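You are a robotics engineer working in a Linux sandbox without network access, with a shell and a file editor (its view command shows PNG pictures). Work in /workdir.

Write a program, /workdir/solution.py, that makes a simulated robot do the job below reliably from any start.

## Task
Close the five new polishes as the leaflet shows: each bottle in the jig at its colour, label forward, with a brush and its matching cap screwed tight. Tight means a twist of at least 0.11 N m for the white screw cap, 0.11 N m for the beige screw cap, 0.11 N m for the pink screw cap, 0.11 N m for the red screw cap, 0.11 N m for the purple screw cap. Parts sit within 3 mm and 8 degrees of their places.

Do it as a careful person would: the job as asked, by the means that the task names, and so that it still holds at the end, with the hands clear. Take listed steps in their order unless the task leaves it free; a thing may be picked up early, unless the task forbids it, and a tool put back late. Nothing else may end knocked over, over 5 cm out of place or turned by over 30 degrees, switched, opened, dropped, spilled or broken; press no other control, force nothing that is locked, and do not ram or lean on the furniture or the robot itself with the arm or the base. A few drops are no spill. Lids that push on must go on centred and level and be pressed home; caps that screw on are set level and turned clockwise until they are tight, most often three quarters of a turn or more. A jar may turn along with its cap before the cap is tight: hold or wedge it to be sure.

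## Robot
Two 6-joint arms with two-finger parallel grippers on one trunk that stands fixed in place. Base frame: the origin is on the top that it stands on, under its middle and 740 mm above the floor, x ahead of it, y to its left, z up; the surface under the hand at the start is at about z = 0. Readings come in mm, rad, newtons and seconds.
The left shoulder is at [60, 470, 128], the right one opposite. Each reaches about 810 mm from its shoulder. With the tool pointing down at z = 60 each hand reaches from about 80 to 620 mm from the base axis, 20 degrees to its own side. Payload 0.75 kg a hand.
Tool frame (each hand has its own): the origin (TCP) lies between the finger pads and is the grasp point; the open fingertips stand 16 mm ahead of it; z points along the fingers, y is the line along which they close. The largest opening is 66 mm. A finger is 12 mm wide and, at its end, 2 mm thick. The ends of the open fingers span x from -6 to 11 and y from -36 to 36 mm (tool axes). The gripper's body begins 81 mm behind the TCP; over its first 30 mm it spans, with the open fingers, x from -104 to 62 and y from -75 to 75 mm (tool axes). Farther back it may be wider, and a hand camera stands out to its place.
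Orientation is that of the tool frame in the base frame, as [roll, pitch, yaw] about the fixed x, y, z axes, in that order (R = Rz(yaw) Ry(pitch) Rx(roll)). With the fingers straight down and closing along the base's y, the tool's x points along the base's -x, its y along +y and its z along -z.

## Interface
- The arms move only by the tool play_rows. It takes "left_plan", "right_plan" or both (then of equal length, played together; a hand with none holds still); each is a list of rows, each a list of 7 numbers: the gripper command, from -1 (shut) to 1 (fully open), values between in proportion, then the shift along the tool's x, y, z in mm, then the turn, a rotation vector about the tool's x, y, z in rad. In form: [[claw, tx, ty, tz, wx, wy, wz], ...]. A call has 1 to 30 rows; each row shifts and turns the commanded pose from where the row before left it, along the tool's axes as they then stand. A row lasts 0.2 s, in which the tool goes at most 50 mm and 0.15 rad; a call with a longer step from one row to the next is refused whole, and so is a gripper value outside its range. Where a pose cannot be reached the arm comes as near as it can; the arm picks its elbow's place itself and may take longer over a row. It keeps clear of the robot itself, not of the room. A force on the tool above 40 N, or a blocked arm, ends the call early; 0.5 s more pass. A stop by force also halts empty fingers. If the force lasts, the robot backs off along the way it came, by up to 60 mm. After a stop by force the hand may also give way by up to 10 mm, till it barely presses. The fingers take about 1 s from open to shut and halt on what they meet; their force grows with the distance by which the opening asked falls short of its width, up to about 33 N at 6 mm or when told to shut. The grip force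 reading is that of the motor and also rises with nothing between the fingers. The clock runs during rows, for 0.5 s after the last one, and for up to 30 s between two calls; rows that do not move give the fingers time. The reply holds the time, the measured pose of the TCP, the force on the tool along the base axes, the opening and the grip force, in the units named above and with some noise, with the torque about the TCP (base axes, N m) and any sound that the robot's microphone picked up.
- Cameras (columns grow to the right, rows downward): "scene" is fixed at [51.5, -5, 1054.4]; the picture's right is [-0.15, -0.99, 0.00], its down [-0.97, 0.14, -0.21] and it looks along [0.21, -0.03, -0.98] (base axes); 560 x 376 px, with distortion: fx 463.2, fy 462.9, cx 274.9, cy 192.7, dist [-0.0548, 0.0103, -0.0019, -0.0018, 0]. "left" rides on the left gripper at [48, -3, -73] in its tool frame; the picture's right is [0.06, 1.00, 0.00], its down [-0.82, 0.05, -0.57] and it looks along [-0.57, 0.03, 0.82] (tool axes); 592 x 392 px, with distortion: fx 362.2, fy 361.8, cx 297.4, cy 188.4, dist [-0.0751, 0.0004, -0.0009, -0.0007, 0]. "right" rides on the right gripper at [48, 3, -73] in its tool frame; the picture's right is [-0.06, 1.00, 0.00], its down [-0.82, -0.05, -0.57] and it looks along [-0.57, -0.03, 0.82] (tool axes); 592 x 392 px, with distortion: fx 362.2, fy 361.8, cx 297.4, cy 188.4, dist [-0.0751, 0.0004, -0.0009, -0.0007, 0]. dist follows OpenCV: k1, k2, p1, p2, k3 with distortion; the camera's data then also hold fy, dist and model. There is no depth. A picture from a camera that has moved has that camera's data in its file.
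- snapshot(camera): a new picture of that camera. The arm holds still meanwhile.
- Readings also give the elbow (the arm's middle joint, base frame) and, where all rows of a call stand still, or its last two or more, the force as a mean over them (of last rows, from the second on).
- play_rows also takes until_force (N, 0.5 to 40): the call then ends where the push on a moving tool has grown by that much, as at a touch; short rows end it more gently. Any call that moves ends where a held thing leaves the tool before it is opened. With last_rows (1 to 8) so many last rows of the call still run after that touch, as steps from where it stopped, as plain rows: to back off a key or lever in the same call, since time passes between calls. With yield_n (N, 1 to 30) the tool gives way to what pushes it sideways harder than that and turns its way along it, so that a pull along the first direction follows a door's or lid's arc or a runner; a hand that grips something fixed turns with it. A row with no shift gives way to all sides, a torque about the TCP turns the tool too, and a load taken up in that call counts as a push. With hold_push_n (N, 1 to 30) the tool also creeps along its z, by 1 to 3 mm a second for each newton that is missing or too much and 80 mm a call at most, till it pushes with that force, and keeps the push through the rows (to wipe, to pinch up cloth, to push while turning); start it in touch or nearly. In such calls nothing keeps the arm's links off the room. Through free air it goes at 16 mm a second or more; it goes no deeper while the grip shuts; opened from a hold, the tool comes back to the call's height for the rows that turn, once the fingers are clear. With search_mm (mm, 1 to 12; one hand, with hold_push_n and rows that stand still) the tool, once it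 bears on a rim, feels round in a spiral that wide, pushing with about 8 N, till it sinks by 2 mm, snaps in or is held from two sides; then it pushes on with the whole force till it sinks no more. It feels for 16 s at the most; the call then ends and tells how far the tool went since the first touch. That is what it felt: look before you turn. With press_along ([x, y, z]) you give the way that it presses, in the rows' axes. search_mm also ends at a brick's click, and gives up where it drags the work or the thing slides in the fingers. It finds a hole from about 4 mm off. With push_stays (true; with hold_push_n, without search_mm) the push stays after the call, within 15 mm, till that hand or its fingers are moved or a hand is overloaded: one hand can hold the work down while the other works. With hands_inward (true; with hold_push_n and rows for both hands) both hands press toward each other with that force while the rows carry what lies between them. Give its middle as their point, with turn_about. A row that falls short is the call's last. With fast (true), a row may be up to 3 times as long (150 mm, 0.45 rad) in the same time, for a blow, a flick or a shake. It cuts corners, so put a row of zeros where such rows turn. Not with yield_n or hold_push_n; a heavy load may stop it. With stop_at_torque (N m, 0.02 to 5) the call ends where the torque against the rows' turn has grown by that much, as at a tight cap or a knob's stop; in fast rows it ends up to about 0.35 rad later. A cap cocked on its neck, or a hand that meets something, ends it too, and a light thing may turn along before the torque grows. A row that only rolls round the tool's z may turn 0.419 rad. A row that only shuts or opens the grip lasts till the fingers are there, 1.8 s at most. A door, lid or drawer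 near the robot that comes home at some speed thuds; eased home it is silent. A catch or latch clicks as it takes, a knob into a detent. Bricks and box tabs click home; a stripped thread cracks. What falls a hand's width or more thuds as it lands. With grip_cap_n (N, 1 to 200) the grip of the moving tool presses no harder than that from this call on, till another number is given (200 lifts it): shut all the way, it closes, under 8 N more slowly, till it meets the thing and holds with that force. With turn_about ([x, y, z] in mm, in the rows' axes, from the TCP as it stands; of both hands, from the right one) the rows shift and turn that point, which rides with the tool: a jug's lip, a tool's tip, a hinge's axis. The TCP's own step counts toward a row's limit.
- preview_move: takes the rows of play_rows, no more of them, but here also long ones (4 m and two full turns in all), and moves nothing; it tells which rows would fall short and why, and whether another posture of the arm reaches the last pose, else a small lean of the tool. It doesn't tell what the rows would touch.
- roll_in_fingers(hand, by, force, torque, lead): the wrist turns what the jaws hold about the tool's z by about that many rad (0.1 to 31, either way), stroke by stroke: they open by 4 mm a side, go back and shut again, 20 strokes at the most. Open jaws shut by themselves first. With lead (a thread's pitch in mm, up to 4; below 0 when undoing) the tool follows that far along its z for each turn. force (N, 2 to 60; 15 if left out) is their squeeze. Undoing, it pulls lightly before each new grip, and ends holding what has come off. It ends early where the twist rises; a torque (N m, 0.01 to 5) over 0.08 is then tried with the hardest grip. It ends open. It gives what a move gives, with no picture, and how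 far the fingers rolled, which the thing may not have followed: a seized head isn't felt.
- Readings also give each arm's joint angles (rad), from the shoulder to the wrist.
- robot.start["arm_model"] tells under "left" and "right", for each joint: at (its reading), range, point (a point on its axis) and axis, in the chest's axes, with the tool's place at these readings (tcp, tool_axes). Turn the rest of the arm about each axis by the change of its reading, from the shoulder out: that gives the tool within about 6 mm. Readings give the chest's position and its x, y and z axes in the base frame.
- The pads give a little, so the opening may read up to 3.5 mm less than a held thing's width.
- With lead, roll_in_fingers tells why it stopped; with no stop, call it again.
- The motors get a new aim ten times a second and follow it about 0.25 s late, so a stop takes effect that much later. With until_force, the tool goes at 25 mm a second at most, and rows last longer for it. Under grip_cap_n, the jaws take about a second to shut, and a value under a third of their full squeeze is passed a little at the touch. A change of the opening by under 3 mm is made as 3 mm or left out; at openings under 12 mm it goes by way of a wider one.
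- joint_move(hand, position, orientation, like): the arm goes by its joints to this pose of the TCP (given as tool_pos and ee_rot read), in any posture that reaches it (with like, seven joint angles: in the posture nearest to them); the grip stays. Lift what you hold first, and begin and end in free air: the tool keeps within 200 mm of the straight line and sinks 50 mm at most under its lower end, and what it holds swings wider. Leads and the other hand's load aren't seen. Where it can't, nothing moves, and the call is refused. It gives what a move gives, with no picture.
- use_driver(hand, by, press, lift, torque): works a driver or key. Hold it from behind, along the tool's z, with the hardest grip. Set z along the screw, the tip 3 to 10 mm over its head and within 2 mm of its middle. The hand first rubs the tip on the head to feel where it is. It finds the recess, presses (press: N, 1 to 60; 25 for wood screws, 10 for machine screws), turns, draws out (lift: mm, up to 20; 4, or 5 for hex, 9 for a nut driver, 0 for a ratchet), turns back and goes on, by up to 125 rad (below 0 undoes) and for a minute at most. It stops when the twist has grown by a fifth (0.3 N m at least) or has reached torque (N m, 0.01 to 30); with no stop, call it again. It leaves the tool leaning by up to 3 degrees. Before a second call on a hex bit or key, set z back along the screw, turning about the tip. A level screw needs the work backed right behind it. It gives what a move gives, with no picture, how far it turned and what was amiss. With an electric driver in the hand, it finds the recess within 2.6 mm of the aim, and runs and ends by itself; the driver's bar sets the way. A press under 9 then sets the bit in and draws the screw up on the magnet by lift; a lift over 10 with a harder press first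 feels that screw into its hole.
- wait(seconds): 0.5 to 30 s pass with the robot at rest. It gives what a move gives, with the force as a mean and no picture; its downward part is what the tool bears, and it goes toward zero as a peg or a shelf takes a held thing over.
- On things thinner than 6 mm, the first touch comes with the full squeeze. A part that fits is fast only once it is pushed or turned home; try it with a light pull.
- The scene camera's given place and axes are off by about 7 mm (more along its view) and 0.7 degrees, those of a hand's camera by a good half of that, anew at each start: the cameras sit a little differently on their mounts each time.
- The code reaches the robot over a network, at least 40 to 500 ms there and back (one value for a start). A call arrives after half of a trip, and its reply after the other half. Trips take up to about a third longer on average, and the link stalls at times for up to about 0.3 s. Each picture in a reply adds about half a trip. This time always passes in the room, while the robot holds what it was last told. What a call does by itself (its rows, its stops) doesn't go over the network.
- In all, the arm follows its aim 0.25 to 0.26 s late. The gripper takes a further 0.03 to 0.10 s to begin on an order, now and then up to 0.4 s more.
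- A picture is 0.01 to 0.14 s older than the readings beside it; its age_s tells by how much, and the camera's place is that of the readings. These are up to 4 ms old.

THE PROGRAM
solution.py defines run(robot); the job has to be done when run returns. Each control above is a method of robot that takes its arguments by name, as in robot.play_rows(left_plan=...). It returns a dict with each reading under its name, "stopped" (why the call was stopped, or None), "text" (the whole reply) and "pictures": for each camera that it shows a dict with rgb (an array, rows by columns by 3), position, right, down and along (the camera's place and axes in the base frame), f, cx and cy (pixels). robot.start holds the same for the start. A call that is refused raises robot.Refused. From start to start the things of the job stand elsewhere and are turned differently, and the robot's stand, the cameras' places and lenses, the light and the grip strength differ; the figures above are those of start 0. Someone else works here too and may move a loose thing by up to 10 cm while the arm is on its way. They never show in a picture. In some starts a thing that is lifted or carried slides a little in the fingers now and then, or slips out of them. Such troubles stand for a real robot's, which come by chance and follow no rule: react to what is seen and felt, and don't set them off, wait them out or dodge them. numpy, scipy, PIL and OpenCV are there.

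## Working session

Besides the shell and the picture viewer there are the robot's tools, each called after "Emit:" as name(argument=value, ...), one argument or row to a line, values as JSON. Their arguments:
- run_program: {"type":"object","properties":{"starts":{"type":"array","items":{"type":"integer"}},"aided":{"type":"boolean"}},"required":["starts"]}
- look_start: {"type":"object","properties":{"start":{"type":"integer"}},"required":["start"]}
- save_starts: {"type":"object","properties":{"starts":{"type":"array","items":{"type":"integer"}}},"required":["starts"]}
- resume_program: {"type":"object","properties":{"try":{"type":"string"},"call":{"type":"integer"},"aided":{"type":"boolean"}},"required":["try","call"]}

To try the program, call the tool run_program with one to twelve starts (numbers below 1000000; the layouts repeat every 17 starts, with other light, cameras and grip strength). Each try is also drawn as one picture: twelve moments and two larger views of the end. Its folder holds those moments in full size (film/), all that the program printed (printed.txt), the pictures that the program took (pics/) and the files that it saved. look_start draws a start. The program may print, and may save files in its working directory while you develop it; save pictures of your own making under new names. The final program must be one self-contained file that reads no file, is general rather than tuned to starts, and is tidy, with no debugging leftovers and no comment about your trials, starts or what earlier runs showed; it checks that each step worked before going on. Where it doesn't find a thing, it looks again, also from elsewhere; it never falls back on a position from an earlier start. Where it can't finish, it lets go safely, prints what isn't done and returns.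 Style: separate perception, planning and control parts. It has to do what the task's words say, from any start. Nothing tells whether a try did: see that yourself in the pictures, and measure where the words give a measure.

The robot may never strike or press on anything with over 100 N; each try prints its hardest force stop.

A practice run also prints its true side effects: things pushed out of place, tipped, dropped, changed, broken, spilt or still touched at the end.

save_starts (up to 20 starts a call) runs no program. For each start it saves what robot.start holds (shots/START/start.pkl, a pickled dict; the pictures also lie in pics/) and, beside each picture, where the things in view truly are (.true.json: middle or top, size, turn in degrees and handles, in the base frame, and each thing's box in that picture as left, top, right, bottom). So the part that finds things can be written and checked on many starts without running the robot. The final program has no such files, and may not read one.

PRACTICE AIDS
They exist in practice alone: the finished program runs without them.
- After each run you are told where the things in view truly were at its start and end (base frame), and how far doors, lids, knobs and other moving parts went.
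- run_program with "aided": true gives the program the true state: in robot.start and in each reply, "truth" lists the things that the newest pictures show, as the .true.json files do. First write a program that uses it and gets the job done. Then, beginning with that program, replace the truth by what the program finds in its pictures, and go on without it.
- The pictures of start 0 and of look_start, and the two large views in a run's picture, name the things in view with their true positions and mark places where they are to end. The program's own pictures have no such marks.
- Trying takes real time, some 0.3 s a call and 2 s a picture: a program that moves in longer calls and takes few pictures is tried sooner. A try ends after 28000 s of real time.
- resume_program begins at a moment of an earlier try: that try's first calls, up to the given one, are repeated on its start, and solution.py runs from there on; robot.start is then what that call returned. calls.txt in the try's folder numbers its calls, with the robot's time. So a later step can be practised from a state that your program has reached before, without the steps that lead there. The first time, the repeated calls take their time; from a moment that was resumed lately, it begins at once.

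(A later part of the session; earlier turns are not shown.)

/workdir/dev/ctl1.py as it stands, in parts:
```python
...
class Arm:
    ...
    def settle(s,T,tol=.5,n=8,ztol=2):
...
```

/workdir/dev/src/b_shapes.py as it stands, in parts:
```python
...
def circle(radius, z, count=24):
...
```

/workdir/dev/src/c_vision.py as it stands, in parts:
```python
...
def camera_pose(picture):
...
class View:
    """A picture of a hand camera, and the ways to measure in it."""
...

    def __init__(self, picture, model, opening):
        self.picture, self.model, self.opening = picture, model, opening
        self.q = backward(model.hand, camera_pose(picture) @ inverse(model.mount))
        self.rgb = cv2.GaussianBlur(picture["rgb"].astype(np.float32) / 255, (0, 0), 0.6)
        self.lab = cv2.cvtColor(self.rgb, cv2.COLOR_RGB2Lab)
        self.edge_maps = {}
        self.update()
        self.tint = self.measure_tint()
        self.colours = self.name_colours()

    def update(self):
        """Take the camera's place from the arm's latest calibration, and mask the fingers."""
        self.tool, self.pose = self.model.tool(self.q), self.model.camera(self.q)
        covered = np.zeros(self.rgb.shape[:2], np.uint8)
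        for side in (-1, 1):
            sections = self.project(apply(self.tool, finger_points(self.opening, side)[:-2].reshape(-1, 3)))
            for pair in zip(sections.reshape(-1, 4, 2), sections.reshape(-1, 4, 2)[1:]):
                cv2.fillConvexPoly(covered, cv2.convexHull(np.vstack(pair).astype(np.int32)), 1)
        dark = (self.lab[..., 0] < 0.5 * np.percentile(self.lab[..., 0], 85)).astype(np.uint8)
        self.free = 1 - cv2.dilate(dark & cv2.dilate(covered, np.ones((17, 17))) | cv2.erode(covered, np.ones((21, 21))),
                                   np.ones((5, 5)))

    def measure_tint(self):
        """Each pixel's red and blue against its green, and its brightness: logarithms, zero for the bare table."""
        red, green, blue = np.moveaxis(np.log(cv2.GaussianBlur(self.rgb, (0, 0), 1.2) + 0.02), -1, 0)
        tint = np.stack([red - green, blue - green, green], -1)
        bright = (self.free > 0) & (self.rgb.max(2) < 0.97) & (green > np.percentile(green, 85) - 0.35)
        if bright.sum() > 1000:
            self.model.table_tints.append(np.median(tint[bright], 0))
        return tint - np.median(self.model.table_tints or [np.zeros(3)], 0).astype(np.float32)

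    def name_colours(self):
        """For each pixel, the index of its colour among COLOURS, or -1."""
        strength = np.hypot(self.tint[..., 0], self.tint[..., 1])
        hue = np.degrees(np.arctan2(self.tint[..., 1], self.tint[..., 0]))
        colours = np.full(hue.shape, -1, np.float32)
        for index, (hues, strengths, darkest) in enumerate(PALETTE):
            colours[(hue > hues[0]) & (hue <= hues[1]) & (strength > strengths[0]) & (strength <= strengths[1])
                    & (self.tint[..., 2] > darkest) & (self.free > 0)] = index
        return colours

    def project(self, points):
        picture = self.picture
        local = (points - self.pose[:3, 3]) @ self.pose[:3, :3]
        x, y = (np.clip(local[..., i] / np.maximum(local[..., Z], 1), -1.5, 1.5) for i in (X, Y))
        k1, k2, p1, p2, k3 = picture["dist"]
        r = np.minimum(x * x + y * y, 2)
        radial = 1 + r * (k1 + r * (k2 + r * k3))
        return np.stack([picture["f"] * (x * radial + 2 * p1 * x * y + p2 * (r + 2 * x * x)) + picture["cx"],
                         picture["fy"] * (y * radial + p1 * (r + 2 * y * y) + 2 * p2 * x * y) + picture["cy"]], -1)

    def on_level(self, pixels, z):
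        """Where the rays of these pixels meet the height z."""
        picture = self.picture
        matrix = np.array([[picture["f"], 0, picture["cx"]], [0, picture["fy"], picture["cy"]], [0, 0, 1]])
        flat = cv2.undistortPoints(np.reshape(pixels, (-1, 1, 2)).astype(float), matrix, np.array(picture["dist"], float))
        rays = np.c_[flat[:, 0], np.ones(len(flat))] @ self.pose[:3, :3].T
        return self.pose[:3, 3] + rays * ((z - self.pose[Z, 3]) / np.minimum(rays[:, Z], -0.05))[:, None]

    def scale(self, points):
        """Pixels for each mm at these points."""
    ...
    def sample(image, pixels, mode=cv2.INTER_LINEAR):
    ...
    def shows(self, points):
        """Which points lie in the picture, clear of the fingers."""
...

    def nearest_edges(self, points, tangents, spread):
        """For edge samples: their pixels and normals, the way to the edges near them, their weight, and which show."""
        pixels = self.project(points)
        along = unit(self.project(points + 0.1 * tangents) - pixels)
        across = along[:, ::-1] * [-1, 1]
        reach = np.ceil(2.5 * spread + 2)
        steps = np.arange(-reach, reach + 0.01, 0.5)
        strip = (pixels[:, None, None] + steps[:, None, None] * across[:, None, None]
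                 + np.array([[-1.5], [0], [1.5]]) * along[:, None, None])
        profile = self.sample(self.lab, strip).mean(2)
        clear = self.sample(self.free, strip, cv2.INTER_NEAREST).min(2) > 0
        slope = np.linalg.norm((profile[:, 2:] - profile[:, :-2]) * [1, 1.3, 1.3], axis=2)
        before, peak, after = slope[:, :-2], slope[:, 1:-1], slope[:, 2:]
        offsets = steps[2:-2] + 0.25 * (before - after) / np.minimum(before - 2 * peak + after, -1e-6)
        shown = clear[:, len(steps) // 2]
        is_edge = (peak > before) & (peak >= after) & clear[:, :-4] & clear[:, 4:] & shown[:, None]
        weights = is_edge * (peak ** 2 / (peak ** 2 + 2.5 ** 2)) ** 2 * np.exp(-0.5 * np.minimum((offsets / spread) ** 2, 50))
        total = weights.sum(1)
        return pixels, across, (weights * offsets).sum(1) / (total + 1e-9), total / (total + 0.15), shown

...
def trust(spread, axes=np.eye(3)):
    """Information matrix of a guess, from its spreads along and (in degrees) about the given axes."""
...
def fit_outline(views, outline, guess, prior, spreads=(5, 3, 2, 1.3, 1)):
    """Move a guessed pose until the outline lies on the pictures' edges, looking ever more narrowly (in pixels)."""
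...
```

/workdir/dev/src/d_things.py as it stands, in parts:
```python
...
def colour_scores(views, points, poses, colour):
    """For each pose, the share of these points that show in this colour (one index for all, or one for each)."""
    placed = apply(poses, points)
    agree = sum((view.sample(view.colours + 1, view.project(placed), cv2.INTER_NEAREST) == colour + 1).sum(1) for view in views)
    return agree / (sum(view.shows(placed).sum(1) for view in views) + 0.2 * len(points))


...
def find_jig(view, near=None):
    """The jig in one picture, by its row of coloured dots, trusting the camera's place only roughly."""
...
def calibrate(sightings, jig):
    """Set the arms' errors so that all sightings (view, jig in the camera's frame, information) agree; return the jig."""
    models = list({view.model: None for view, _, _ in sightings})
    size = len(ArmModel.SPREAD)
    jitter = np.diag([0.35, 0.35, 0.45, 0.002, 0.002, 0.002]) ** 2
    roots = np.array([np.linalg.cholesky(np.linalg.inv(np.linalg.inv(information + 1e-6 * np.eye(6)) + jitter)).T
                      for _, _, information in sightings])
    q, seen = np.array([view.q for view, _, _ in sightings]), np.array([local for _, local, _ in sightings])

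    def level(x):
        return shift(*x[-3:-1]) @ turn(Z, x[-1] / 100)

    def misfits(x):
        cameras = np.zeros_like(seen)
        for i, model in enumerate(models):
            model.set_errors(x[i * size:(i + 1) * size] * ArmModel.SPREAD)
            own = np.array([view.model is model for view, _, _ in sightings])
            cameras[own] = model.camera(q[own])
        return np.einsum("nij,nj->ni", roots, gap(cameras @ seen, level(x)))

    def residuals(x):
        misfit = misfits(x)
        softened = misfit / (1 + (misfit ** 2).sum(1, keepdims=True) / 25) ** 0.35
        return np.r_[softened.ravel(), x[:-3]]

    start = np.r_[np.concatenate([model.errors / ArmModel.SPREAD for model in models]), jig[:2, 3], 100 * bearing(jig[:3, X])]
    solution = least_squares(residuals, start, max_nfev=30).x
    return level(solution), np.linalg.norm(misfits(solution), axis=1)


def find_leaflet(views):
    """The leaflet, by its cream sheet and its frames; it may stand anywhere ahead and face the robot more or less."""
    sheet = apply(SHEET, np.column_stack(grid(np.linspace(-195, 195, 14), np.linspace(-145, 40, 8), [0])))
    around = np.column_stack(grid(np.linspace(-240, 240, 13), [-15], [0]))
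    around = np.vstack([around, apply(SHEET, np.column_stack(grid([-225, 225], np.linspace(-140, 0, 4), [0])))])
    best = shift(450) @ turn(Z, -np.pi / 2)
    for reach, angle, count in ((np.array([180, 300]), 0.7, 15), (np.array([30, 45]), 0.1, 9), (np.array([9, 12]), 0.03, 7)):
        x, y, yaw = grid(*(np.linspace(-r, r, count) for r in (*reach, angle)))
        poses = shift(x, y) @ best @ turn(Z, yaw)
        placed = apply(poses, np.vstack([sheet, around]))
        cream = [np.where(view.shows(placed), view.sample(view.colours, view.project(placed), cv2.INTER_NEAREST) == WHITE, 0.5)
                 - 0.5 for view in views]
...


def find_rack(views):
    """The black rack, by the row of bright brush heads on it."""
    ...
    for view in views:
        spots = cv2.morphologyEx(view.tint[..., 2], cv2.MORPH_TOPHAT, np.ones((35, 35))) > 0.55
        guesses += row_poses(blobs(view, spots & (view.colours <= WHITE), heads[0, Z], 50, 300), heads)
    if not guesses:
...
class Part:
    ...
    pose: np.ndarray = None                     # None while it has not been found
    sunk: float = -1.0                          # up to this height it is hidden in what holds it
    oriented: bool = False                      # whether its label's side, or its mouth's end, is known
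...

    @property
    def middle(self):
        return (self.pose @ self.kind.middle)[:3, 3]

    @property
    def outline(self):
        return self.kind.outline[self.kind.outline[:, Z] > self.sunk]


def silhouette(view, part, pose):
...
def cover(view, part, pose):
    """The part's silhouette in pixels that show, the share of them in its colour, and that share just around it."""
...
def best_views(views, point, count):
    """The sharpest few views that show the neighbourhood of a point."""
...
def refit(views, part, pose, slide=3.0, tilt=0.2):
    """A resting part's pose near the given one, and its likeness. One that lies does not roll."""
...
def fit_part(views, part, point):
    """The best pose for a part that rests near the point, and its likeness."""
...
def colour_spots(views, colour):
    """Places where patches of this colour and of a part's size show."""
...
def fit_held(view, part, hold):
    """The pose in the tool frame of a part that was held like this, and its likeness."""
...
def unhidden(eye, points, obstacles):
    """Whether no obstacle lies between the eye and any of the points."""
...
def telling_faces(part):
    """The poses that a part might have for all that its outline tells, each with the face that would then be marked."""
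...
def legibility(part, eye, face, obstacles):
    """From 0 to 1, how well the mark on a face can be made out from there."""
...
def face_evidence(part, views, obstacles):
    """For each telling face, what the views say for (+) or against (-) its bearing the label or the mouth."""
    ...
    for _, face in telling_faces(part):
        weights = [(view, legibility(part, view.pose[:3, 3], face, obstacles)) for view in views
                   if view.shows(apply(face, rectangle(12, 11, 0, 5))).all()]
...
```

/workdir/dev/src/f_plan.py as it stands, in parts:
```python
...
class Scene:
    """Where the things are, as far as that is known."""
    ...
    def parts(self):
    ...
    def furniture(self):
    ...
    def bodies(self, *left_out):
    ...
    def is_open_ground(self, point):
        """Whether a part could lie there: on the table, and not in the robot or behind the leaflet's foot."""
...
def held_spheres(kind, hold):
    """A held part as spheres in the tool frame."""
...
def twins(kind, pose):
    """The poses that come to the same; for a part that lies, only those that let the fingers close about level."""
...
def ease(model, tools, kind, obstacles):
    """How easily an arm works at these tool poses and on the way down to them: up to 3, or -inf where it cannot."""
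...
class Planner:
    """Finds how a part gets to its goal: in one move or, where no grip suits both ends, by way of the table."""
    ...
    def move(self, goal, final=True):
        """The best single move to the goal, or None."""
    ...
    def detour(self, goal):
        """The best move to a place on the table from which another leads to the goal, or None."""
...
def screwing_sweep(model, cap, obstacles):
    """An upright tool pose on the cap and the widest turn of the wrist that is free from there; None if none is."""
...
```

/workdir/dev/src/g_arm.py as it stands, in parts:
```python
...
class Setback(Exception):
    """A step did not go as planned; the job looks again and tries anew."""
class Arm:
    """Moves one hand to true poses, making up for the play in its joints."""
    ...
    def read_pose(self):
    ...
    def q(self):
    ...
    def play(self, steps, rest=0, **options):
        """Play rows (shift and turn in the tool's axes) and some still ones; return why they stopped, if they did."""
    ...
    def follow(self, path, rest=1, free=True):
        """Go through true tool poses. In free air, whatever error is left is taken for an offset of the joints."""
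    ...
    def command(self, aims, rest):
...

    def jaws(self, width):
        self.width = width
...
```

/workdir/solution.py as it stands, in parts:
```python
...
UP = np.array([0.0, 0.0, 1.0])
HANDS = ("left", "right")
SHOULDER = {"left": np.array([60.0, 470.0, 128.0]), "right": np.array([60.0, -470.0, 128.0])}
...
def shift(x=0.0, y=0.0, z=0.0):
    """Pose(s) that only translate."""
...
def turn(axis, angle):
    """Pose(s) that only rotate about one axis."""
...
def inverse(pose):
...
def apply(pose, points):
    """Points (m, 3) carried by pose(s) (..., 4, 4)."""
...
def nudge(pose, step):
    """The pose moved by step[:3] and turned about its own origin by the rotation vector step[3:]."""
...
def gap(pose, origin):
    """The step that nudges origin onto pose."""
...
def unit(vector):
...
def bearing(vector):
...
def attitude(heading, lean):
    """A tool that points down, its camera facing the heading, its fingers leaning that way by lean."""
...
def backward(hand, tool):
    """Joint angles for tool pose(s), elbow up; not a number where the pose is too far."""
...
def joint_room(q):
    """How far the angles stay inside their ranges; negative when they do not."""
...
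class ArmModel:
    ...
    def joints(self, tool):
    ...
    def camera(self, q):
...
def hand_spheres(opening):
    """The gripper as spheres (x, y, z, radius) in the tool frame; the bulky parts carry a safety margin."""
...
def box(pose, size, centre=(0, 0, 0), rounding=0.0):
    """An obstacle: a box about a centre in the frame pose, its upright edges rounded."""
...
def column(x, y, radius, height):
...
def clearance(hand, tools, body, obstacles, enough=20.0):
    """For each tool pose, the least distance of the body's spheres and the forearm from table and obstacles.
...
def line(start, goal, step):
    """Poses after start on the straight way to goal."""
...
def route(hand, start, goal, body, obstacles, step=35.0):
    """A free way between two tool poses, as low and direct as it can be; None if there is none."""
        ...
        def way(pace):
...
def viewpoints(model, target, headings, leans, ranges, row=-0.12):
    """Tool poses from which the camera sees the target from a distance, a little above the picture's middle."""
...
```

```bash
cd /workdir/dev/src; python - <<'E'
p='c_vision.py'; s=open(p).read()
a=s.index("    def __init__(self, picture, model, opening):"); b=s.index("    def update(self):")
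s=s[:a]+'''    def __init__(self, picture, model, opening):
        self.picture, self.model, self.opening = picture, model, opening
        self.q = backward(model.hand, camera_pose(picture) @ inverse(model.mount))
        self.rgb = cv2.GaussianBlur(picture["rgb"].astype(np.float32) / 255, (0, 0), 0.6)
        self.lab = cv2.cvtColor(self.rgb, cv2.COLOR_RGB2Lab)
        self.edge_maps = {}
        self.update()
        self.colours = self.name_colours(self.tint())

'''+s[b:]
s=s.replace("def measure_tint(self):","def tint(self):")
s=s.replace("def name_colours(self):","def name_colours(self, tint):").replace("self.tint[...","tint[...")
s=s.replace("colours = np.full(hue.shape, -1, np.float32)","colours = np.full(hue.shape, -1, np.int16)")
s=s.replace('''    def project(self, points):''','''    @property
    def eye(self):
        return self.pose[:3, 3]

    def hide(self, hull):
        """Leave a region of the picture out of further measurements."""
        cv2.polylines(cv2.fillConvexPoly(self.free, hull, 0), [hull], True, 0, 7)

    def project(self, points):''')
s=s.replace("(points - self.pose[:3, 3])","(points - self.eye)").replace("return self.pose[:3, 3] + rays","return self.eye + rays").replace("view.pose[:3, 3]","view.eye")
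open(p,'w').write(s)
p='d_things.py'; s=open(p).read()
s=s.replace("cv2.morphologyEx(view.tint[..., 2], cv2.MORPH_TOPHAT","cv2.morphologyEx(np.log(view.rgb[..., 1] + 0.02), cv2.MORPH_TOPHAT").replace("view.pose[:3, 3]","view.eye")
s=s.replace("(view.sample(view.colours + 1, view.project(placed), cv2.INTER_NEAREST) == colour + 1)","(view.colour_at(placed) == colour)")
s=s.replace("view.sample(view.colours, view.project(placed), cv2.INTER_NEAREST) == WHITE","view.colour_at(placed) == WHITE")
s=s.replace('''    solution = least_squares(residuals, start, max_nfev=30).x
''','''    solution = least_squares(residuals, start, max_nfev=30).x
''')
open(p,'w').write(s)
p='c_vision.py'; s=open(p).read()
s=s.replace('''    def nearest_edges(self''','''    def colour_at(self, points):
        return self.sample(self.colours + 1, self.project(points), cv2.INTER_NEAREST) - 1

    def nearest_edges(self''')
open(p,'w').write(s)

p='g_arm.py'; s=open(p).read()
a=s.index("    def jaws(self, width):")
s=s[:a]+'''    def settle(self, goal, point=(0, 0, 0), across=0.5, along=1.5):
        """Bring a point of the tool to where it is in the goal pose, correcting by the readings; return what is left."""
        self.follow(line(self.pose, goal, 12), rest=2)
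        trail=[]
        for tries in range(7):
            miss = (apply(goal, point) - apply(self.pose, point))[0]
            trail.append((round(float(np.hypot(*miss[:2])),1),round(float(miss[Z]),1)))
            if tries == 6 or np.hypot(*miss[:2]) < across * (1 + tries / 5) and abs(miss[Z]) < along * (1 + tries / 10):
                say('   settle',trail,np.degrees(gap(goal,self.pose)[3:]))
                return miss
            self.follow([shift(*-0.2 * miss[:2], -miss[Z] * (abs(miss[Z]) < along)) @ goal], rest=2)

    def relax(self):
        """Stop pressing on whatever the hand touches."""
        self.command([self.aim, self.q], rest=2)

    def rise(self, height):
        """Go straight up, as far as the arm reaches."""
        path = line(self.pose, shift(z=height) @ self.pose, 10)
        reached = np.cumprod(joint_room(self.model.joints(path)) > -0.05).astype(bool)
        if reached.any():
            self.follow(path[reached], rest=2)

    def jaws(self, width):
        if abs(width - self.width) > 0.5:
            self.width = width
            self.play([], rest=4)

    def snap(self):
        return View(self.robot.snapshot(camera=self.hand)["pictures"][self.hand], self.model, self.opening)

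    @property
    def twist(self):
        """The torque in N m that the wrist exerts about the tool's axis."""
        return -float(np.dot(self.reply[self.hand + "_moment"], self.read_pose()[:3, Z]))

    def roll(self, angle, step, lead=0.0, rest=0, **options):
        """Turn about the tool's axis alone, advancing by the lead for each turn."""
        count = max(1, int(np.ceil(abs(angle) / step)))
        row = np.array([0, 0, lead / (2 * np.pi), 0, 0, 1]) * angle / count
        self.aim = self.aim + [0, 0, 0, 0, 0, angle]
        return self.play([row] * count, rest, **options)
'''
open(p,'w').write(s)
E
cat > h_watch.py <<'E'


# ======================================================================================================================
# Control: moving about and looking
# ======================================================================================================================

SEEN = {BOTTLES: 0.6, BRUSHES: 0.55, CAPS: 0.7}     # the likeness from which a part counts as seen
OVER_ALL = box(shift(), (1200, 1400, 124))          # the space that loose parts may fill


class Robot:
    """Both arms, of which one works while the other waits at its side."""

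    def __init__(self, robot, scene):
        self.scene = scene
        self.arms = [Arm(robot, hand) for hand in HANDS]
        self.waiting = set()

    def arm_of(self, model):
        return next(arm for arm in self.arms if arm.model is model)

    def nearest_first(self, point):
        return sorted(self.arms, key=lambda arm: np.linalg.norm(point[:2] - SHOULDER[arm.hand][:2]))

    def go(self, arm, goal, load=None, left_out=()):
        """Move a hand through free air; False if there is no free way."""
        body = np.vstack([hand_spheres(max(arm.opening, arm.width))] + ([] if load is None else [load]))
        path = route(arm.model, arm.pose, goal, body, self.scene.obstacles(*left_out))
        if path is None:
            say('   no route',arm.hand,arm.pose[:3,3],goal[:3,3])
            return False
        self.waiting.discard(arm)
        arm.follow(path, rest=3)
        return True

    def park(self, arm):
        if arm not in self.waiting:
            if not self.go(arm, shift(270, 0.95 * SHOULDER[arm.hand][Y], 220) @ attitude(0, 0)):
                raise Setback(f"the {arm.hand} arm finds no way to its side")
            self.waiting.add(arm)

    def make_way(self, arm):
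        for other in self.arms:
            if other is not arm:
                self.park(other)

    def usable(self, arm, tools):
        """Which of these poses an open hand may take to look from."""
        obstacles = self.scene.obstacles() + [OVER_ALL]
        return ((joint_room(arm.model.joints(tools)) > 0.12)
                & (clearance(arm.model, tools, hand_spheres(66), obstacles) > 12))

    def look_from(self, arm, tools):
        """A picture from the first of these poses that the arm can get to, or None."""
        for tool in tools[self.usable(arm, tools)][:3]:
            self.make_way(arm)
            if self.go(arm, tool):
                arm.jaws(66)
                return arm.snap()
        return None

    def overview(self, point, arm=None, far=300):
        """A picture of the table around a point, or None."""
        for arm in [arm] if arm else self.nearest_first(point):
            outward = bearing(point - SHOULDER[arm.hand])
            view = self.look_from(arm, viewpoints(arm.model, point, outward + np.array([0, 0.6, -0.6, 1.5, -1.5]),
                                                  np.radians([-20, -10, 0, -30, 15]), [far, far - 50]))
            if view:
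                return view
        return None


class Watch:
    """Keeps the scene true to the table by looking with the hand cameras."""

    SURVEY = ((330, 400), (330, 240), (330, 80), (110, 80), (110, 240), (200, 390))
    WIDER = ((220, 0), (420, 0), (220, 160), (450, 320), (400, 520), (20, 160), (20, 300), (240, 540))
    # Views of the jig: how far along it, the heading against the way from the shoulder, the lean (degrees), the range.
    CALIBRATION = ((-70, -70, -15, 200), (70, -70, 15, 240), (0, -35, 35, 220), (0, 0, -25, 300), (-70, 0, 0, 190),
                   (70, 10, -10, 190), (0, 35, 25, 260), (70, 70, -15, 200), (-70, 70, 15, 220), (0, 130, 0, 220))

    def __init__(self, robot, scene):
        self.robot, self.scene = robot, scene
        self.sightings = []

    def sweep(self, places):
        """Pictures of these places, mirrored for the right arm."""
        views = [self.robot.overview(np.array([x, np.sign(SHOULDER[arm.hand][Y]) * y, 0.0]), arm)
                 for arm in self.robot.arms for x, y in places]
        return [view for view in views if view]

    def sight_jig(self, view):
        """Improve the calibration by a view, if the jig shows in it."""
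        view.update()
        fit = find_jig(view, self.scene.jig)
        if fit:
            self.sightings.append((view, inverse(view.pose) @ fit.pose, fit.information))
            self.scene.jig, misfits = calibrate(self.sightings, fit.pose if self.scene.jig is None else self.scene.jig)
            say('  jig',view.model.hand,round(fit.quality,2),misfits[-1].round(1))

    def calibrate(self):
        for arm in self.robot.arms:
            side = np.sign(SHOULDER[arm.hand][Y])
            for along, heading, lean, far in self.CALIBRATION:
                target = apply(self.scene.jig, [along, 0, JIG_SIZE[Z]])[0]
                headings = bearing(target - SHOULDER[arm.hand]) + side * np.radians(heading) * np.array([1, 0.6])
                view = self.robot.look_from(arm, viewpoints(arm.model, target, headings,
                                                            np.radians([lean, lean / 2, 0, 15, 30]), [far, far + 40]))
                if view:
                    self.sight_jig(view)
                    yield view
        while True:
            self.scene.jig, misfits = calibrate(self.sightings, self.scene.jig)
            if misfits.max() < 5:
                break
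            say('  outlier',misfits.max())
            self.sightings.pop(np.argmax(misfits))
        say('CAL',{a.hand:a.model.errors.tolist() for a in self.robot.arms})
        if any(sum(view.model is arm.model for view, _, _ in self.sightings) < 5 for arm in self.robot.arms):
            raise Setback("the jig was not seen often enough to calibrate the arms")

    def map_scene(self):
        """Survey the table, calibrate both arms on the jig, and find all things."""
        scene, views = self.scene, []
        for places in (self.SURVEY, self.WIDER):
            views += self.sweep(places)
            for view in views:
                self.sight_jig(view)
            if scene.jig is not None:
                break
        else:
            raise Setback("the jig was not found")
        for view in views:
            view.update()
        scene.leaflet = find_leaflet(views)
        views += list(self.calibrate())
        for view in views:
            view.update()
        scene.leaflet, scene.rack = find_leaflet(views), find_rack(views)
        if scene.leaflet is None or scene.rack is None:
            views += self.sweep(self.WIDER)
            scene.leaflet, scene.rack = find_leaflet(views), find_rack(views)
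        if scene.leaflet is None or scene.rack is None:
            raise Setback("the leaflet or the brush rack was not found")
        for brush, hole in zip(scene.brushes, HOLES):
            brush.pose, brush.sunk = scene.rack @ shift(*hole), BRUSHES.entry
        for pair in zip(scene.bottles, scene.caps):
            self.recognise(views, pair)
        self.sightings.clear()
        for part in scene.parts:
            if part.pose is None:
                self.search(part, required=False)
        scene.no_room = [column(*part.middle[:2], 60, BOARD_TOP) for part in scene.bottles if part.pose is not None]
        scene.mapped = True
        say('MAP jig',scene.jig[:2,3],np.degrees(bearing(scene.jig[:3,X])),'leaflet',scene.leaflet[:2,3],'rack',scene.rack[:2,3])

    def recognise(self, views, parts):
        """Look for parts of one colour in these views, wherever no other part is known to be."""
        others = [other.middle for other in self.scene.parts if other.pose is not None and other not in parts]
        spots = [spot for spot in colour_spots(views, parts[0].colour) if self.scene.is_open_ground(spot)]
        options = []
        for part in parts:
            fits = [(pose, like) for pose, like in (fit_part(views, part, spot) for spot in spots) if like > SEEN[part.kind]]
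            options.append([(None, 0.0)] + [(pose, like) for pose, like in fits if all(
                np.linalg.norm((pose @ part.kind.middle)[:3, 3] - other) > 18 for other in others)])

        def worth(choice):
            middles = [(pose @ part.kind.middle)[:3, 3] for part, (pose, _) in zip(parts, choice) if pose is not None]
            apart = all(np.linalg.norm(a - b) > 18 for a, b in itertools.combinations(middles, 2))
            return apart * sum(like for _, like in choice)

        for part, (pose, like) in zip(parts, max(itertools.product(*options), key=worth)):
            if pose is not None:
                part.pose, part.sunk, part.views, part.oriented = pose, -1.0, [], False
                say('  found',part,part.middle,round(like,2))
        return all(part.pose is not None for part in parts)

    def search(self, part, required=True):
        """Look for a part around where it was last seen, then all over the table."""
        near = [] if part.last is None else [part.last + [x, y, 0] for x, y in ((0, 0), (90, 0), (-90, 0), (0, 90), (0, -90))]
        everywhere = [np.array([x, side * y, 0.0]) for x, y in self.SURVEY + self.WIDER for side in (1, -1)]
        if part.last is not None:
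            everywhere.sort(key=lambda point: np.linalg.norm(point - part.last))
        for point in near + everywhere:
            view = self.robot.overview(point * [1, 1, 0], far=260)
            if view and self.recognise([view], [part]):
                return
        if required:
            raise Setback(f"the {part} was not found")

    def lose(self, part):
        if part.pose is not None:
            say('  LOST',part,part.middle)
            part.last = part.middle
        part.pose, part.views, part.pocket, part.sunk, part.oriented = None, [], None, -1.0, False

    def follow_up(self, part, view):
        """Add a view to what is known of a loose part. False if the part is not where it was thought to be."""
        views = best_views(part.views, part.middle, 3) + [view]
        if len(part.views) >= 2 or part.sunk > 0:
            pose, _ = refit(views, part, part.pose)
        else:
            pose, _ = fit_part(views, part, part.middle)
        alone, like = (None, 0.0) if pose is None else refit([view], part, pose, slide=1.5)
        say('  follow',part,len(part.views),None if pose is None else (gap(pose@part.kind.middle,part.pose@part.kind.middle)[:3],gap(alone,pose)*[1,1,1,57,57,57]),round(like,2))
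        if like < SEEN[part.kind] or np.linalg.norm(gap(alone @ part.kind.middle, pose @ part.kind.middle)[:3]) > 2.5:
            return False
        part.pose = pose
        part.views.append(view)
        if part.kind is BRUSHES:
            part.oriented = True
        elif not part.oriented or len(part.views) <= 2:
            evidence = face_evidence(part, part.views, self.blinds(part))
            part.pose = telling_faces(part)[np.argmax(evidence)][0]
            part.oriented = np.diff(np.sort(evidence)[-2:])[0] > 1.35
            say('  evidence',part,evidence,part.oriented)
        return True

    def blinds(self, part):
        """What may hide a part from a camera."""
        return self.scene.furniture() + self.scene.bodies(part)

    def observe(self, view, target):
        """Follow the target and the loose parts around it in a new view. False if one of them has been moved."""
        in_place = True
        for part in self.scene.parts:
            if part.pose is None or part.pocket is not None or part.kind is BRUSHES and part is not target:
                continue
            top = apply(part.pose, [0, 0, 0.6 * part.kind.height])
            plain = (view.shows(apply(part.pose, part.outline[:, POINT])).mean() > 0.9 and view.scale(part.middle) > 1.1
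                     and unhidden(view.eye, top + circle(9, 0, 6), self.blinds(part)))
            if (part is target or plain) and not self.follow_up(part, view):
                if part is target or cover(view, part, part.pose)[1] < 0.2:
                    in_place = False
                    self.lose(part)
                    self.recognise([view], [part])
        return in_place

    def close_view(self, part):
        """A picture of a part from where it tells most that is not yet known, or None."""
        blinds, faces = self.blinds(part), []
        if not part.oriented and part.kind is not BRUSHES:
            evidence = face_evidence(part, part.views, blinds)
            faces = [face for (_, face), known in zip(telling_faces(part), evidence) if known > -1.4]
        earlier = [unit(view.eye - part.middle) for view in part.views]
        top = apply(part.pose, [0, 0, (max(part.sunk, 0) + part.kind.height) / 2])[0]
        for arm in self.robot.nearest_first(top):
            tools = viewpoints(arm.model, top, np.arange(0, 6.28, np.pi / 8), np.radians([-25, -10, 5, 20, 30]), [165, 190, 220])
            tools = tools[self.robot.usable(arm, tools)]
            eyes = (tools @ arm.model.lens)[:, :3, 3]
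            worth = [sum(legibility(part, eye, face, blinds) for face in faces)
                     + min([1.0] + [np.linalg.norm(unit(eye - top) - way) / 0.7 for way in earlier])
                     + 2.0 * unhidden(eye, top + circle(7, 0, 4), blinds) - np.linalg.norm(eye - top) / 150 for eye in eyes]
            effort = np.abs(arm.model.joints(tools) - arm.q).max(1)
            view = self.robot.look_from(arm, tools[np.argsort(0.06 * effort - np.array(worth))])
            if view:
                return view
        return None

    def study(self, part):
        """Look at a loose part until its pose, and which way round it is, are sure."""
        for _ in range(9):
            if part.pose is None:
                self.search(part)
            if part.oriented and len(part.views) >= 2:
                return
            view = self.close_view(part)
            if view is None:
                break
            self.observe(view, part)
        part.views = []
        raise Setback(f"the {part} could not be made out")
E
cat > i_hands.py <<'E'


# ======================================================================================================================
# Control: taking, setting and screwing
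# ======================================================================================================================

def receiver(kind, pocket):
    """The outline, in the jig's frame, of what takes a part of this kind at a pocket."""
    def placed(outline, sunk, seat):
        return outline[outline[:, Z] > sunk] + np.r_[POCKETS[pocket, :2], seat, np.zeros(10)]

    if kind is BOTTLES:
        return JIG
    neck = placed(BOTTLE, 30, BOTTLES.seat)
    return neck if kind is BRUSHES else np.vstack([neck, placed(BRUSH, BRUSHES.entry, BRUSHES.seat)])


class Handling:
    """What the hands do with the parts."""

    def __init__(self, robot, watch, scene):
        self.robot, self.watch, self.scene = robot, watch, scene
        self.arm = self.part = self.hold = None     # the working arm, what it holds, and that part's pose in the tool

    def has_grip(self, arm, kind):
        return -3.8 < arm.opening - kind.width < 1.5

    def take(self, move):
        part, kind, arm = move.part, move.part.kind, self.robot.arm_of(move.model)
        self.robot.make_way(arm)
        self.arm = arm
        if not self.robot.go(arm, shift(z=STANDOFF) @ part.pose @ move.grip):
            raise Setback(f"there is no free way to the {part}")
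        arm.jaws(kind.width + LEEWAY)
        for height in (STANDOFF, 24):
            if height < STANDOFF:
                arm.settle(shift(z=height) @ part.pose @ move.grip, across=1.0, along=3.0)
            before = part.pose
            if not self.watch.observe(arm.snap(), part) or np.abs(gap(part.pose, before)[3:]).max() > 0.4:
                raise Setback(f"something was moved near the {part}")
        goal, pinch = part.pose @ move.grip, (PAD, 0, TIP - 5)
        arm.settle(shift(z=7) @ goal, pinch, across=0.7, along=3.0)
        miss = arm.settle(goal, pinch, across=0.7, along=1.2)
        if np.linalg.norm(miss) > 3:
            raise Setback(f"the hand does not get down to the {part}")
        arm.jaws(0)
        say('  gripped',part,arm.opening,gap(arm.pose,goal)*[1,1,1,57,57,57])
        if not self.has_grip(arm, kind):
            arm.jaws(kind.width + LEEWAY)
            part.views = []
            raise Setback(f"the fingers missed the {part}")
        at_pinch = shift(z=kind.pinches[0][0])
        planned, found = inverse(move.grip) @ at_pinch, inverse(arm.pose) @ part.pose @ at_pinch
        self.part, self.hold = part, nudge(planned, gap(found, planned) * [1, 0, 1, 0, 1, 0]) @ inverse(at_pinch)
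        depth = max(part.sunk, 0)
        self.watch.lose(part)
        self.check_hold(arm.snap())
        arm.rise(max(depth + 14, 30))
        self.check_hold(arm.snap())

    def check_hold(self, view):
        """Make sure that the part is still in the fingers, and see how it sits there."""
        part = self.part
        if not self.has_grip(self.arm, part.kind):
            raise Setback(f"the {part} slipped out of the fingers")
        hold, like = fit_held(view, part, self.hold)
        at=shift(z=part.kind.pinches[0][0])
        say('  HOLD',part,gap(hold@at,self.hold@at)*[1,1,1,57,57,57],round(like,2),self.hold[:3].ravel().round(4).tolist())
        view.hide(silhouette(view, part, view.tool @ hold))
        return hold

    def aim(self, view, goal, pocket):
        """The goal as the picture shows it."""
        if pocket is None:
            return goal
        fit = fit_outline([view], receiver(self.part.kind, pocket), self.scene.jig,
                          trust([1.0, 1.0, 0.4, 0.02, 0.02, 0.02]), (5, 3, 2, 1.3))
        say('  AIM',gap(fit.pose,self.scene.jig)[:3],round(fit.quality,2),round(fit.shown,2))
        if fit.quality < 0.35:
            return goal
        return shift(*gap(fit.pose, self.scene.jig)[:2]) @ goal

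    def set(self, goal, pocket):
        """Set the held part at the goal: in its place at a pocket or, with none, on the table."""
        arm, part, kind = self.arm, self.part, self.part.kind
        entry = 0.0 if pocket is None else kind.entry
        goals = twins(kind, goal)
        worth = ease(arm.model, goals @ inverse(self.hold), kind, self.scene.obstacles())
        goal, high = goals[np.argmax(worth)], max(STANDOFF, entry + 14)
        if not np.isfinite(worth.max()) or not self.robot.go(arm, shift(z=high) @ goal @ inverse(self.hold),
                                                             held_spheres(kind, self.hold)):
            raise Setback(f"there is no free way for the {part}")
        for height in (entry + 12, entry + 4, entry + 4):
            view = arm.snap()
            hold = self.check_hold(view)
            target = self.aim(view, goal, pocket)
            tool, foot = target @ inverse(hold), hold[:3, 3]
            miss = (target[:3, 3] - apply(arm.pose, foot)[0])
            say('  over',height,miss)
            if np.hypot(*miss[:2]) < 0.6 and -miss[Z] < entry + 7:
                break
            arm.settle(shift(z=height) @ tool, foot, across=0.4, along=2.0)
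        for height in np.linspace(entry + 4, -1.5, int(np.ceil((entry + 5.5) / 7)) + 1)[1:]:
            arm.follow(line(arm.pose, shift(z=height) @ tool, 4), rest=2, free=False)
            miss = apply(arm.pose, foot)[0] - target[:3, 3]
            say('  down',round(height,1),miss,arm.reply[arm.hand+'_force'])
            if miss[Z] > max(height, 0) + 4:
                arm.relax()
                arm.rise(entry + 12 - miss[Z])
                raise Setback(f"the {part} does not go in")
        arm.relax()
        arm.jaws(kind.width + LEEWAY)
        part.pose, part.pocket, part.oriented = goal, pocket, pocket is not None
        part.sunk = -1.0 if pocket is None or kind is CAPS else entry
        self.part = None
        arm.rise(STANDOFF)
        if pocket is not None:
            self.check_seat(part, arm.snap())

    def check_seat(self, part, view):
        pose, like = refit([view], part, part.pose, slide=2.0, tilt=3.0)
        at=shift(z=(max(part.sunk,0)+part.kind.height)/2)
        say('  SEAT',part,gap(pose@at,part.pose@at)*[1,1,1,57,57,57],round(like,2))

    def screw(self, cap):
        """Turn a cap that has been set on its bottle until it is tight."""
        seat = self.scene.seat(CAPS, cap.pocket)
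        sweeps = [(arm, *screwing_sweep(arm.model, seat, self.scene.obstacles(cap))) for arm in self.robot.nearest_first(seat[:3, 3])]
        arm, start, span = max(sweeps, key=lambda sweep: sweep[2] + 0.3 * (sweep[0] is self.arm and sweep[2] > 0
                                                                          and sweep[0].model.joints(sweep[1])[2] > 0.7))
        if span < 0.5:
            raise Setback(f"no hand can turn the {cap}")
        self.robot.make_way(arm)
        self.arm = arm
        if not self.robot.go(arm, shift(z=STANDOFF) @ start):
            raise Setback(f"there is no free way to the {cap}")
        arm.jaws(CAPS.width + LEEWAY + 2)
        self.check_seat(cap, arm.snap())
        turned, pinch = 0.0, (0, 0, TIP - 5)
        arm.settle(shift(z=22) @ start, pinch, across=0.8, along=3.0)
        while turned < 3.2 * 2 * np.pi:
            sunk = min(turned * THREAD_PITCH / (2 * np.pi), CAPS.seat - TIGHT_SEAT)
            arm.settle(shift(z=-sunk) @ start, pinch, across=0.6, along=3.0)
            arm.jaws(0)
            if not self.has_grip(arm, CAPS):
                raise Setback(f"the fingers missed the {cap}")
            begin = arm.q[5]
            stopped = arm.roll(span, 0.12, THREAD_PITCH, stop_at_torque=0.1)
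            say('  stroke',arm.hand,round(arm.q[5]-begin,2),arm.pose[:3,3]-start[:3,3],arm.twist,arm.reply[arm.hand+'_force'],arm.opening,stopped)
            while stopped and arm.twist < 0.19 and arm.q[5] < begin + span + 0.15:
                arm.roll(0.04, 0.04, THREAD_PITCH, rest=2)
                say('   creep',round(arm.q[5]-begin,2),round(arm.twist,3))
            turned += arm.q[5] - begin
            cap.tight = arm.twist >= 0.19
            arm.aim = arm.q
            arm.jaws(CAPS.width + LEEWAY + 2)
            if cap.tight:
                break
            arm.roll(begin - arm.q[5], 0.4, rest=1)
        say('  SCREWED',cap,cap.tight,round(turned/6.283,2))
        cap.pose = shift(z=TIGHT_SEAT - CAPS.seat) @ seat
        arm.rise(STANDOFF)
        self.check_seat(cap, arm.snap())
        if not cap.tight:
            raise Setback(f"the {cap} does not get tight")

    def recover(self):
        """After a setback, get the working hand clear."""
        arm, part = self.arm, self.part
        if arm is None:
            return
        if part is not None and not self.has_grip(arm, part.kind):
            part.last, self.part = arm.pose[:3, 3], None
        if self.part is None and arm.width < 1:
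            arm.jaws(arm.opening + LEEWAY + 2)
        if arm.pose[Z, 3] < 125:
            arm.rise(125 - arm.pose[Z, 3])
E
cat > j_job.py <<'E'


# ======================================================================================================================
# The job
# ======================================================================================================================

class Job:
    """The leaflet's steps in their order: all bottles, all brushes, then the caps."""

    TRIES = 8

    def __init__(self, robot):
        self.scene = Scene()
        self.robot = Robot(robot, self.scene)
        self.watch = Watch(self.robot, self.scene)
        self.handling = Handling(self.robot, self.watch, self.scene)
        self.models = [arm.model for arm in self.robot.arms]

    def plan(self, parts, pocket):
        """The best next move that brings one of these parts to the pocket."""
        goal = self.scene.seat(parts[0].kind, pocket)
        planners = [Planner(self.models, self.scene, part) for part in parts if part.pose is not None]
        moves = [move for move in (planner.move(goal) for planner in planners) if move]
        if not any(move.worth > 1.85 for move in moves):
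            moves += [move for move in (planner.detour(goal) for planner in planners[:1]) if move]
        if not moves:
            raise Setback(f"no hand can bring the {parts[0]} to its place")
        return max(moves, key=lambda move: move.worth - 0.5 * (not move.final))

    def bring(self, parts, pocket):
        """One move of one of these parts toward the pocket."""
        handling = self.handling
        if handling.part is None:
            part = parts[0] if len(parts) == 1 or any(part.pose is None for part in parts) else self.plan(parts, pocket).part
            self.watch.study(part)
            self.move = self.plan([part], pocket)
            say('MOVE',part,pocket,self.move.model.hand,np.degrees(np.arccos(-self.move.grip[Z,Z])).round(),np.degrees(np.arccos(-(part.pose@self.move.grip)[Z,Z])).round(),self.move.final,round(self.move.worth,1),part.middle)
            handling.take(self.move)
        handling.set(self.move.goal, pocket if self.move.final else None)

    def persist(self, step, done):
        for _ in range(self.TRIES):
            if done():
                return
            try:
                step()
            except Setback as setback:
                print("trying again:", setback)
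                say('SETBACK',setback)
                self.handling.recover()
        if not done():
            raise Setback("too many setbacks")

    def pockets(self, hand):
        """The pockets, those far from this arm first."""
        return sorted(range(5), key=lambda i: -np.linalg.norm(self.scene.seat(BOTTLES, i)[:2, 3] - SHOULDER[hand][:2]))

    def work(self):
        scene = self.scene
        self.watch.map_scene()
        for pocket in self.pockets("left"):
            bottle = scene.bottles[pocket]
            self.persist(lambda: self.bring([bottle], pocket), lambda: bottle.pocket is not None)
        for pocket in self.pockets("right"):
            self.persist(lambda: self.bring([brush for brush in scene.brushes if brush.pocket is None], pocket),
                         lambda: any(brush.pocket == pocket for brush in scene.brushes))
        for pocket in self.pockets("right"):
            cap = scene.caps[pocket]
            self.persist(lambda: self.bring([cap], pocket) if cap.pocket is None else self.handling.screw(cap), lambda: cap.tight)


def run(robot):
    job = Job(robot)
    try:
        job.work()
    except Setback as setback:
        print("not finished:", setback)
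        say('GIVE UP',setback)
    for arm in job.robot.arms:
        job.robot.park(arm)
E
python - <<'E'
p='/workdir/dev/src/d_things.py'; s=open(p).read()
s=s.replace("    sunk: float = -1.0 ","    last: np.ndarray = None                     # where it was last seen, while it is missing\n    sunk: float = -1.0 ")
open(p,'w').write(s)
E
cd ..; cat > devlog.py <<'E'


import pickle as _pk, time as _tm
_LOG=[]; _OUT=open('out.txt','w')
np.set_printoptions(precision=2,suppress=True,linewidth=200,legacy='1.25')
def say(*a): print(f'[{len(_LOG)-1}]',*a,file=_OUT,flush=True)
def _slim(r):
    r=dict(r); r['pictures']={c:{**p,'rgb':cv2.imencode('.png',p['rgb'])[1]} for c,p in r.get('pictures',{}).items()}; return r
class _Spy:
    def __init__(s,r): s.r=r; s.start=r.start; s.Refused=r.Refused; _LOG.append(('start',{},_slim(r.start)))
    def __getattr__(s,n):
        f=getattr(s.r,n)
        def g(**k):
            r=f(**k); _LOG.append((n,k,_slim(r)))
            if r.get('stopped') or 'sound' in r.get('text',''): say('   !!',r.get('stopped'),[l for l in r['text'].split('\n') if 'sound' in l])
            return r
        return g
_run=run
def run(robot):
    t=_tm.process_time()
    try: _run(_Spy(robot))
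    except Exception:
        import traceback; say(traceback.format_exc()); raise
    finally:
        import resource; say('cpu',_tm.process_time()-t,'MB',resource.getrusage(0).ru_maxrss//1024); _pk.dump(_LOG,open('log.pkl','wb'))
E
cat > build.sh <<'E'
cd /workdir/dev; cat src/[a-z]_*.py devlog.py > ../solution.py; python -m pyflakes ../solution.py 2>/dev/null; python -c "compile(open('/workdir/solution.py').read(),'s','exec')"; wc -l ../solution.py
E
sh build.sh
```

```text
1735 ../solution.py
```

Emit:
run_program(
  starts=[0,5],
  aided=true,
)

```text
start 0: the program ran to its end; ended at 1246 s after 845 calls; force stops 0; side effects: none; picture: runs/014_start0/film.png
truly, at the start (base frame, mm): capping jig middle [300.0, 0.0, 12.0], turned -90.0 degrees; square white bottle middle [274.0, 268.0, 34.0], turned -90.0 degrees; polish brush middle [353.0, -194.0, 38.0], turned -90.0 degrees; square beige bottle middle [346.0, 206.0, 34.0], turned -90.0 degrees; polish brush middle [353.0, -231.0, 38.0], turned -90.0 degrees; square pink bottle middle [299.0, 327.0, 34.0], turned -11.0 degrees; polish brush middle [353.0, -268.0, 38.0], turned -90.0 degrees; square red bottle middle [322.0, 264.0, 34.0], turned -15.0 degrees; polish brush middle [353.0, -305.0, 38.0], turned -90.0 degrees; square purple bottle middle [274.0, 206.0, 34.0], turned -90.0 degrees; polish brush middle [353.0, -342.0, 38.0], turned -90.0 degrees; white screw cap middle [167.0, -364.0, 11.0], turned 11.0 degrees; beige screw cap middle [185.0, -128.0, 11.0], turned 110.0 degrees; pink screw cap middle [354.0, -421.0, 11.0], turned 170.0 degrees; red screw cap middle [166.0, -220.0, 11.0], turned 17.0 degrees; purple screw cap middle [283.0, -280.0, 19.0], turned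 10.0 degrees
truly, at the end (base frame, mm): capping jig middle [300.0, 0.0, 12.0], turned -90.0 degrees; square white bottle middle [307.0, 109.0, 36.0], turned -90.0 degrees; polish brush middle [307.0, 109.0, 46.0], turned 147.0 degrees; square beige bottle middle [307.0, 54.0, 36.0], turned -90.0 degrees; polish brush middle [306.0, -109.0, 46.0], turned 150.0 degrees; square pink bottle middle [306.0, -1.0, 36.0], turned -90.0 degrees; polish brush middle [306.0, -55.0, 46.0], turned 124.0 degrees; square red bottle middle [306.0, -55.0, 36.0], turned -90.0 degrees; polish brush middle [306.0, -1.0, 46.0], turned 89.0 degrees; square purple bottle middle [306.0, -108.0, 36.0], turned -90.0 degrees; polish brush middle [307.0, 55.0, 46.0], turned 104.0 degrees; white screw cap middle [167.0, -364.0, 11.0], turned 11.0 degrees; beige screw cap middle [185.0, -128.0, 11.0], turned 110.0 degrees; pink screw cap middle [354.0, -421.0, 11.0], turned 170.0 degrees; red screw cap middle [166.0, -220.0, 11.0], turned 17.0 degrees; purple screw cap middle [283.0, -281.0, 19.0], turned 10.0 degrees
trying again: the purple bottle does not go in
trying again: the purple bottle does not go in
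trying again: the purple bottle does not go in
trying again: the purple bottle does not go in
trying again: the purple bottle does not go in
trying again: the beige bottle does not go in
trying again: the beige bottle does not go in
solution.py:1667: RuntimeWarning: invalid value encountered in arccos
  say('MOVE',part,pocket,self.move.model.hand,np.degrees(np.arccos(-self.move.grip[Z,Z])).round(),np.degrees(np.arccos(-(part.pose@self.move.grip)[Z,Z])).round(),self.move.final,round(self.move.worth,1),part.middle)
trying again: the white bottle does not go in
trying again: the hand does not get down to the white cap
trying again: the hand does not get down to the white cap
trying again: the hand does not get down to the white cap
trying again: the hand does not get down to the white cap
trying again: the hand does not get down to the white cap
trying again: the hand does not get down to the white cap
trying again: the hand does not get down to the white cap
trying again: the hand does not get down to the white cap
not finished: too many setbacks

start 5: the program ran to its end; ended at 97 s after 54 calls; force stops 0; side effects: none; picture: runs/014_start5/film.png
truly, at the start (base frame, mm): capping jig middle [300.0, 100.0, 12.0], turned -90.0 degrees; square white bottle middle [272.0, 367.0, 34.0], turned -127.0 degrees; polish brush middle [353.0, -94.0, 38.0], turned -90.0 degrees; square beige bottle middle [358.0, 322.0, 34.0], turned 8.0 degrees; polish brush middle [353.0, -131.0, 38.0], turned -90.0 degrees; square pink bottle middle [305.0, 431.0, 34.0], turned 148.0 degrees; polish brush middle [353.0, -168.0, 38.0], turned -90.0 degrees; square red bottle middle [357.0, 372.0, 34.0], turned -93.0 degrees; polish brush middle [353.0,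 -205.0, 38.0], turned -90.0 degrees; square purple bottle middle [282.0, 314.0, 34.0], turned -93.0 degrees; polish brush middle [353.0, -242.0, 38.0], turned -90.0 degrees; white screw cap middle [178.0, -321.0, 11.0], turned 63.0 degrees; beige screw cap middle [277.0, -99.0, 19.0], turned -46.0 degrees; pink screw cap middle [266.0, -250.0, 19.0], turned -149.0 degrees; red screw cap middle [87.0, -27.0, 11.0], turned -109.0 degrees; purple screw cap middle [266.0, -172.0, 19.0], turned 49.0 degrees
truly, at the end (base frame, mm): capping jig middle [300.0, 100.0, 12.0], turned -90.0 degrees; square white bottle middle [272.0, 367.0, 34.0], turned -127.0 degrees; polish brush middle [353.0, -94.0, 38.0], turned -90.0 degrees; square beige bottle middle [358.0, 322.0, 34.0], turned 8.0 degrees; polish brush middle [353.0, -131.0, 38.0], turned -90.0 degrees; square pink bottle middle [305.0, 431.0, 34.0], turned 148.0 degrees; polish brush middle [353.0, -168.0, 38.0], turned -90.0 degrees; square red bottle middle [357.0, 372.0, 34.0], turned -93.0 degrees; polish brush middle [353.0, -205.0, 38.0], turned -90.0 degrees; square purple bottle middle [282.0, 314.0, 34.0], turned -93.0 degrees; polish brush middle [353.0, -242.0, 38.0], turned -90.0 degrees; white screw cap middle [178.0, -321.0, 11.0], turned 63.0 degrees; beige screw cap middle [277.0, -99.0, 19.0], turned -46.0 degrees; pink screw cap middle [266.0, -250.0, 19.0], turned -149.0 degrees; red screw cap middle [87.0, -27.0, 11.0], turned -109.0 degrees; purple screw cap middle [266.0, -172.0, 19.0], turned 49.0 degrees
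not finished: the right arm was stopped: stopped in row 10 (right hand): the arm was blocked (hand on something outside); the commanded pose is now the measured one
```

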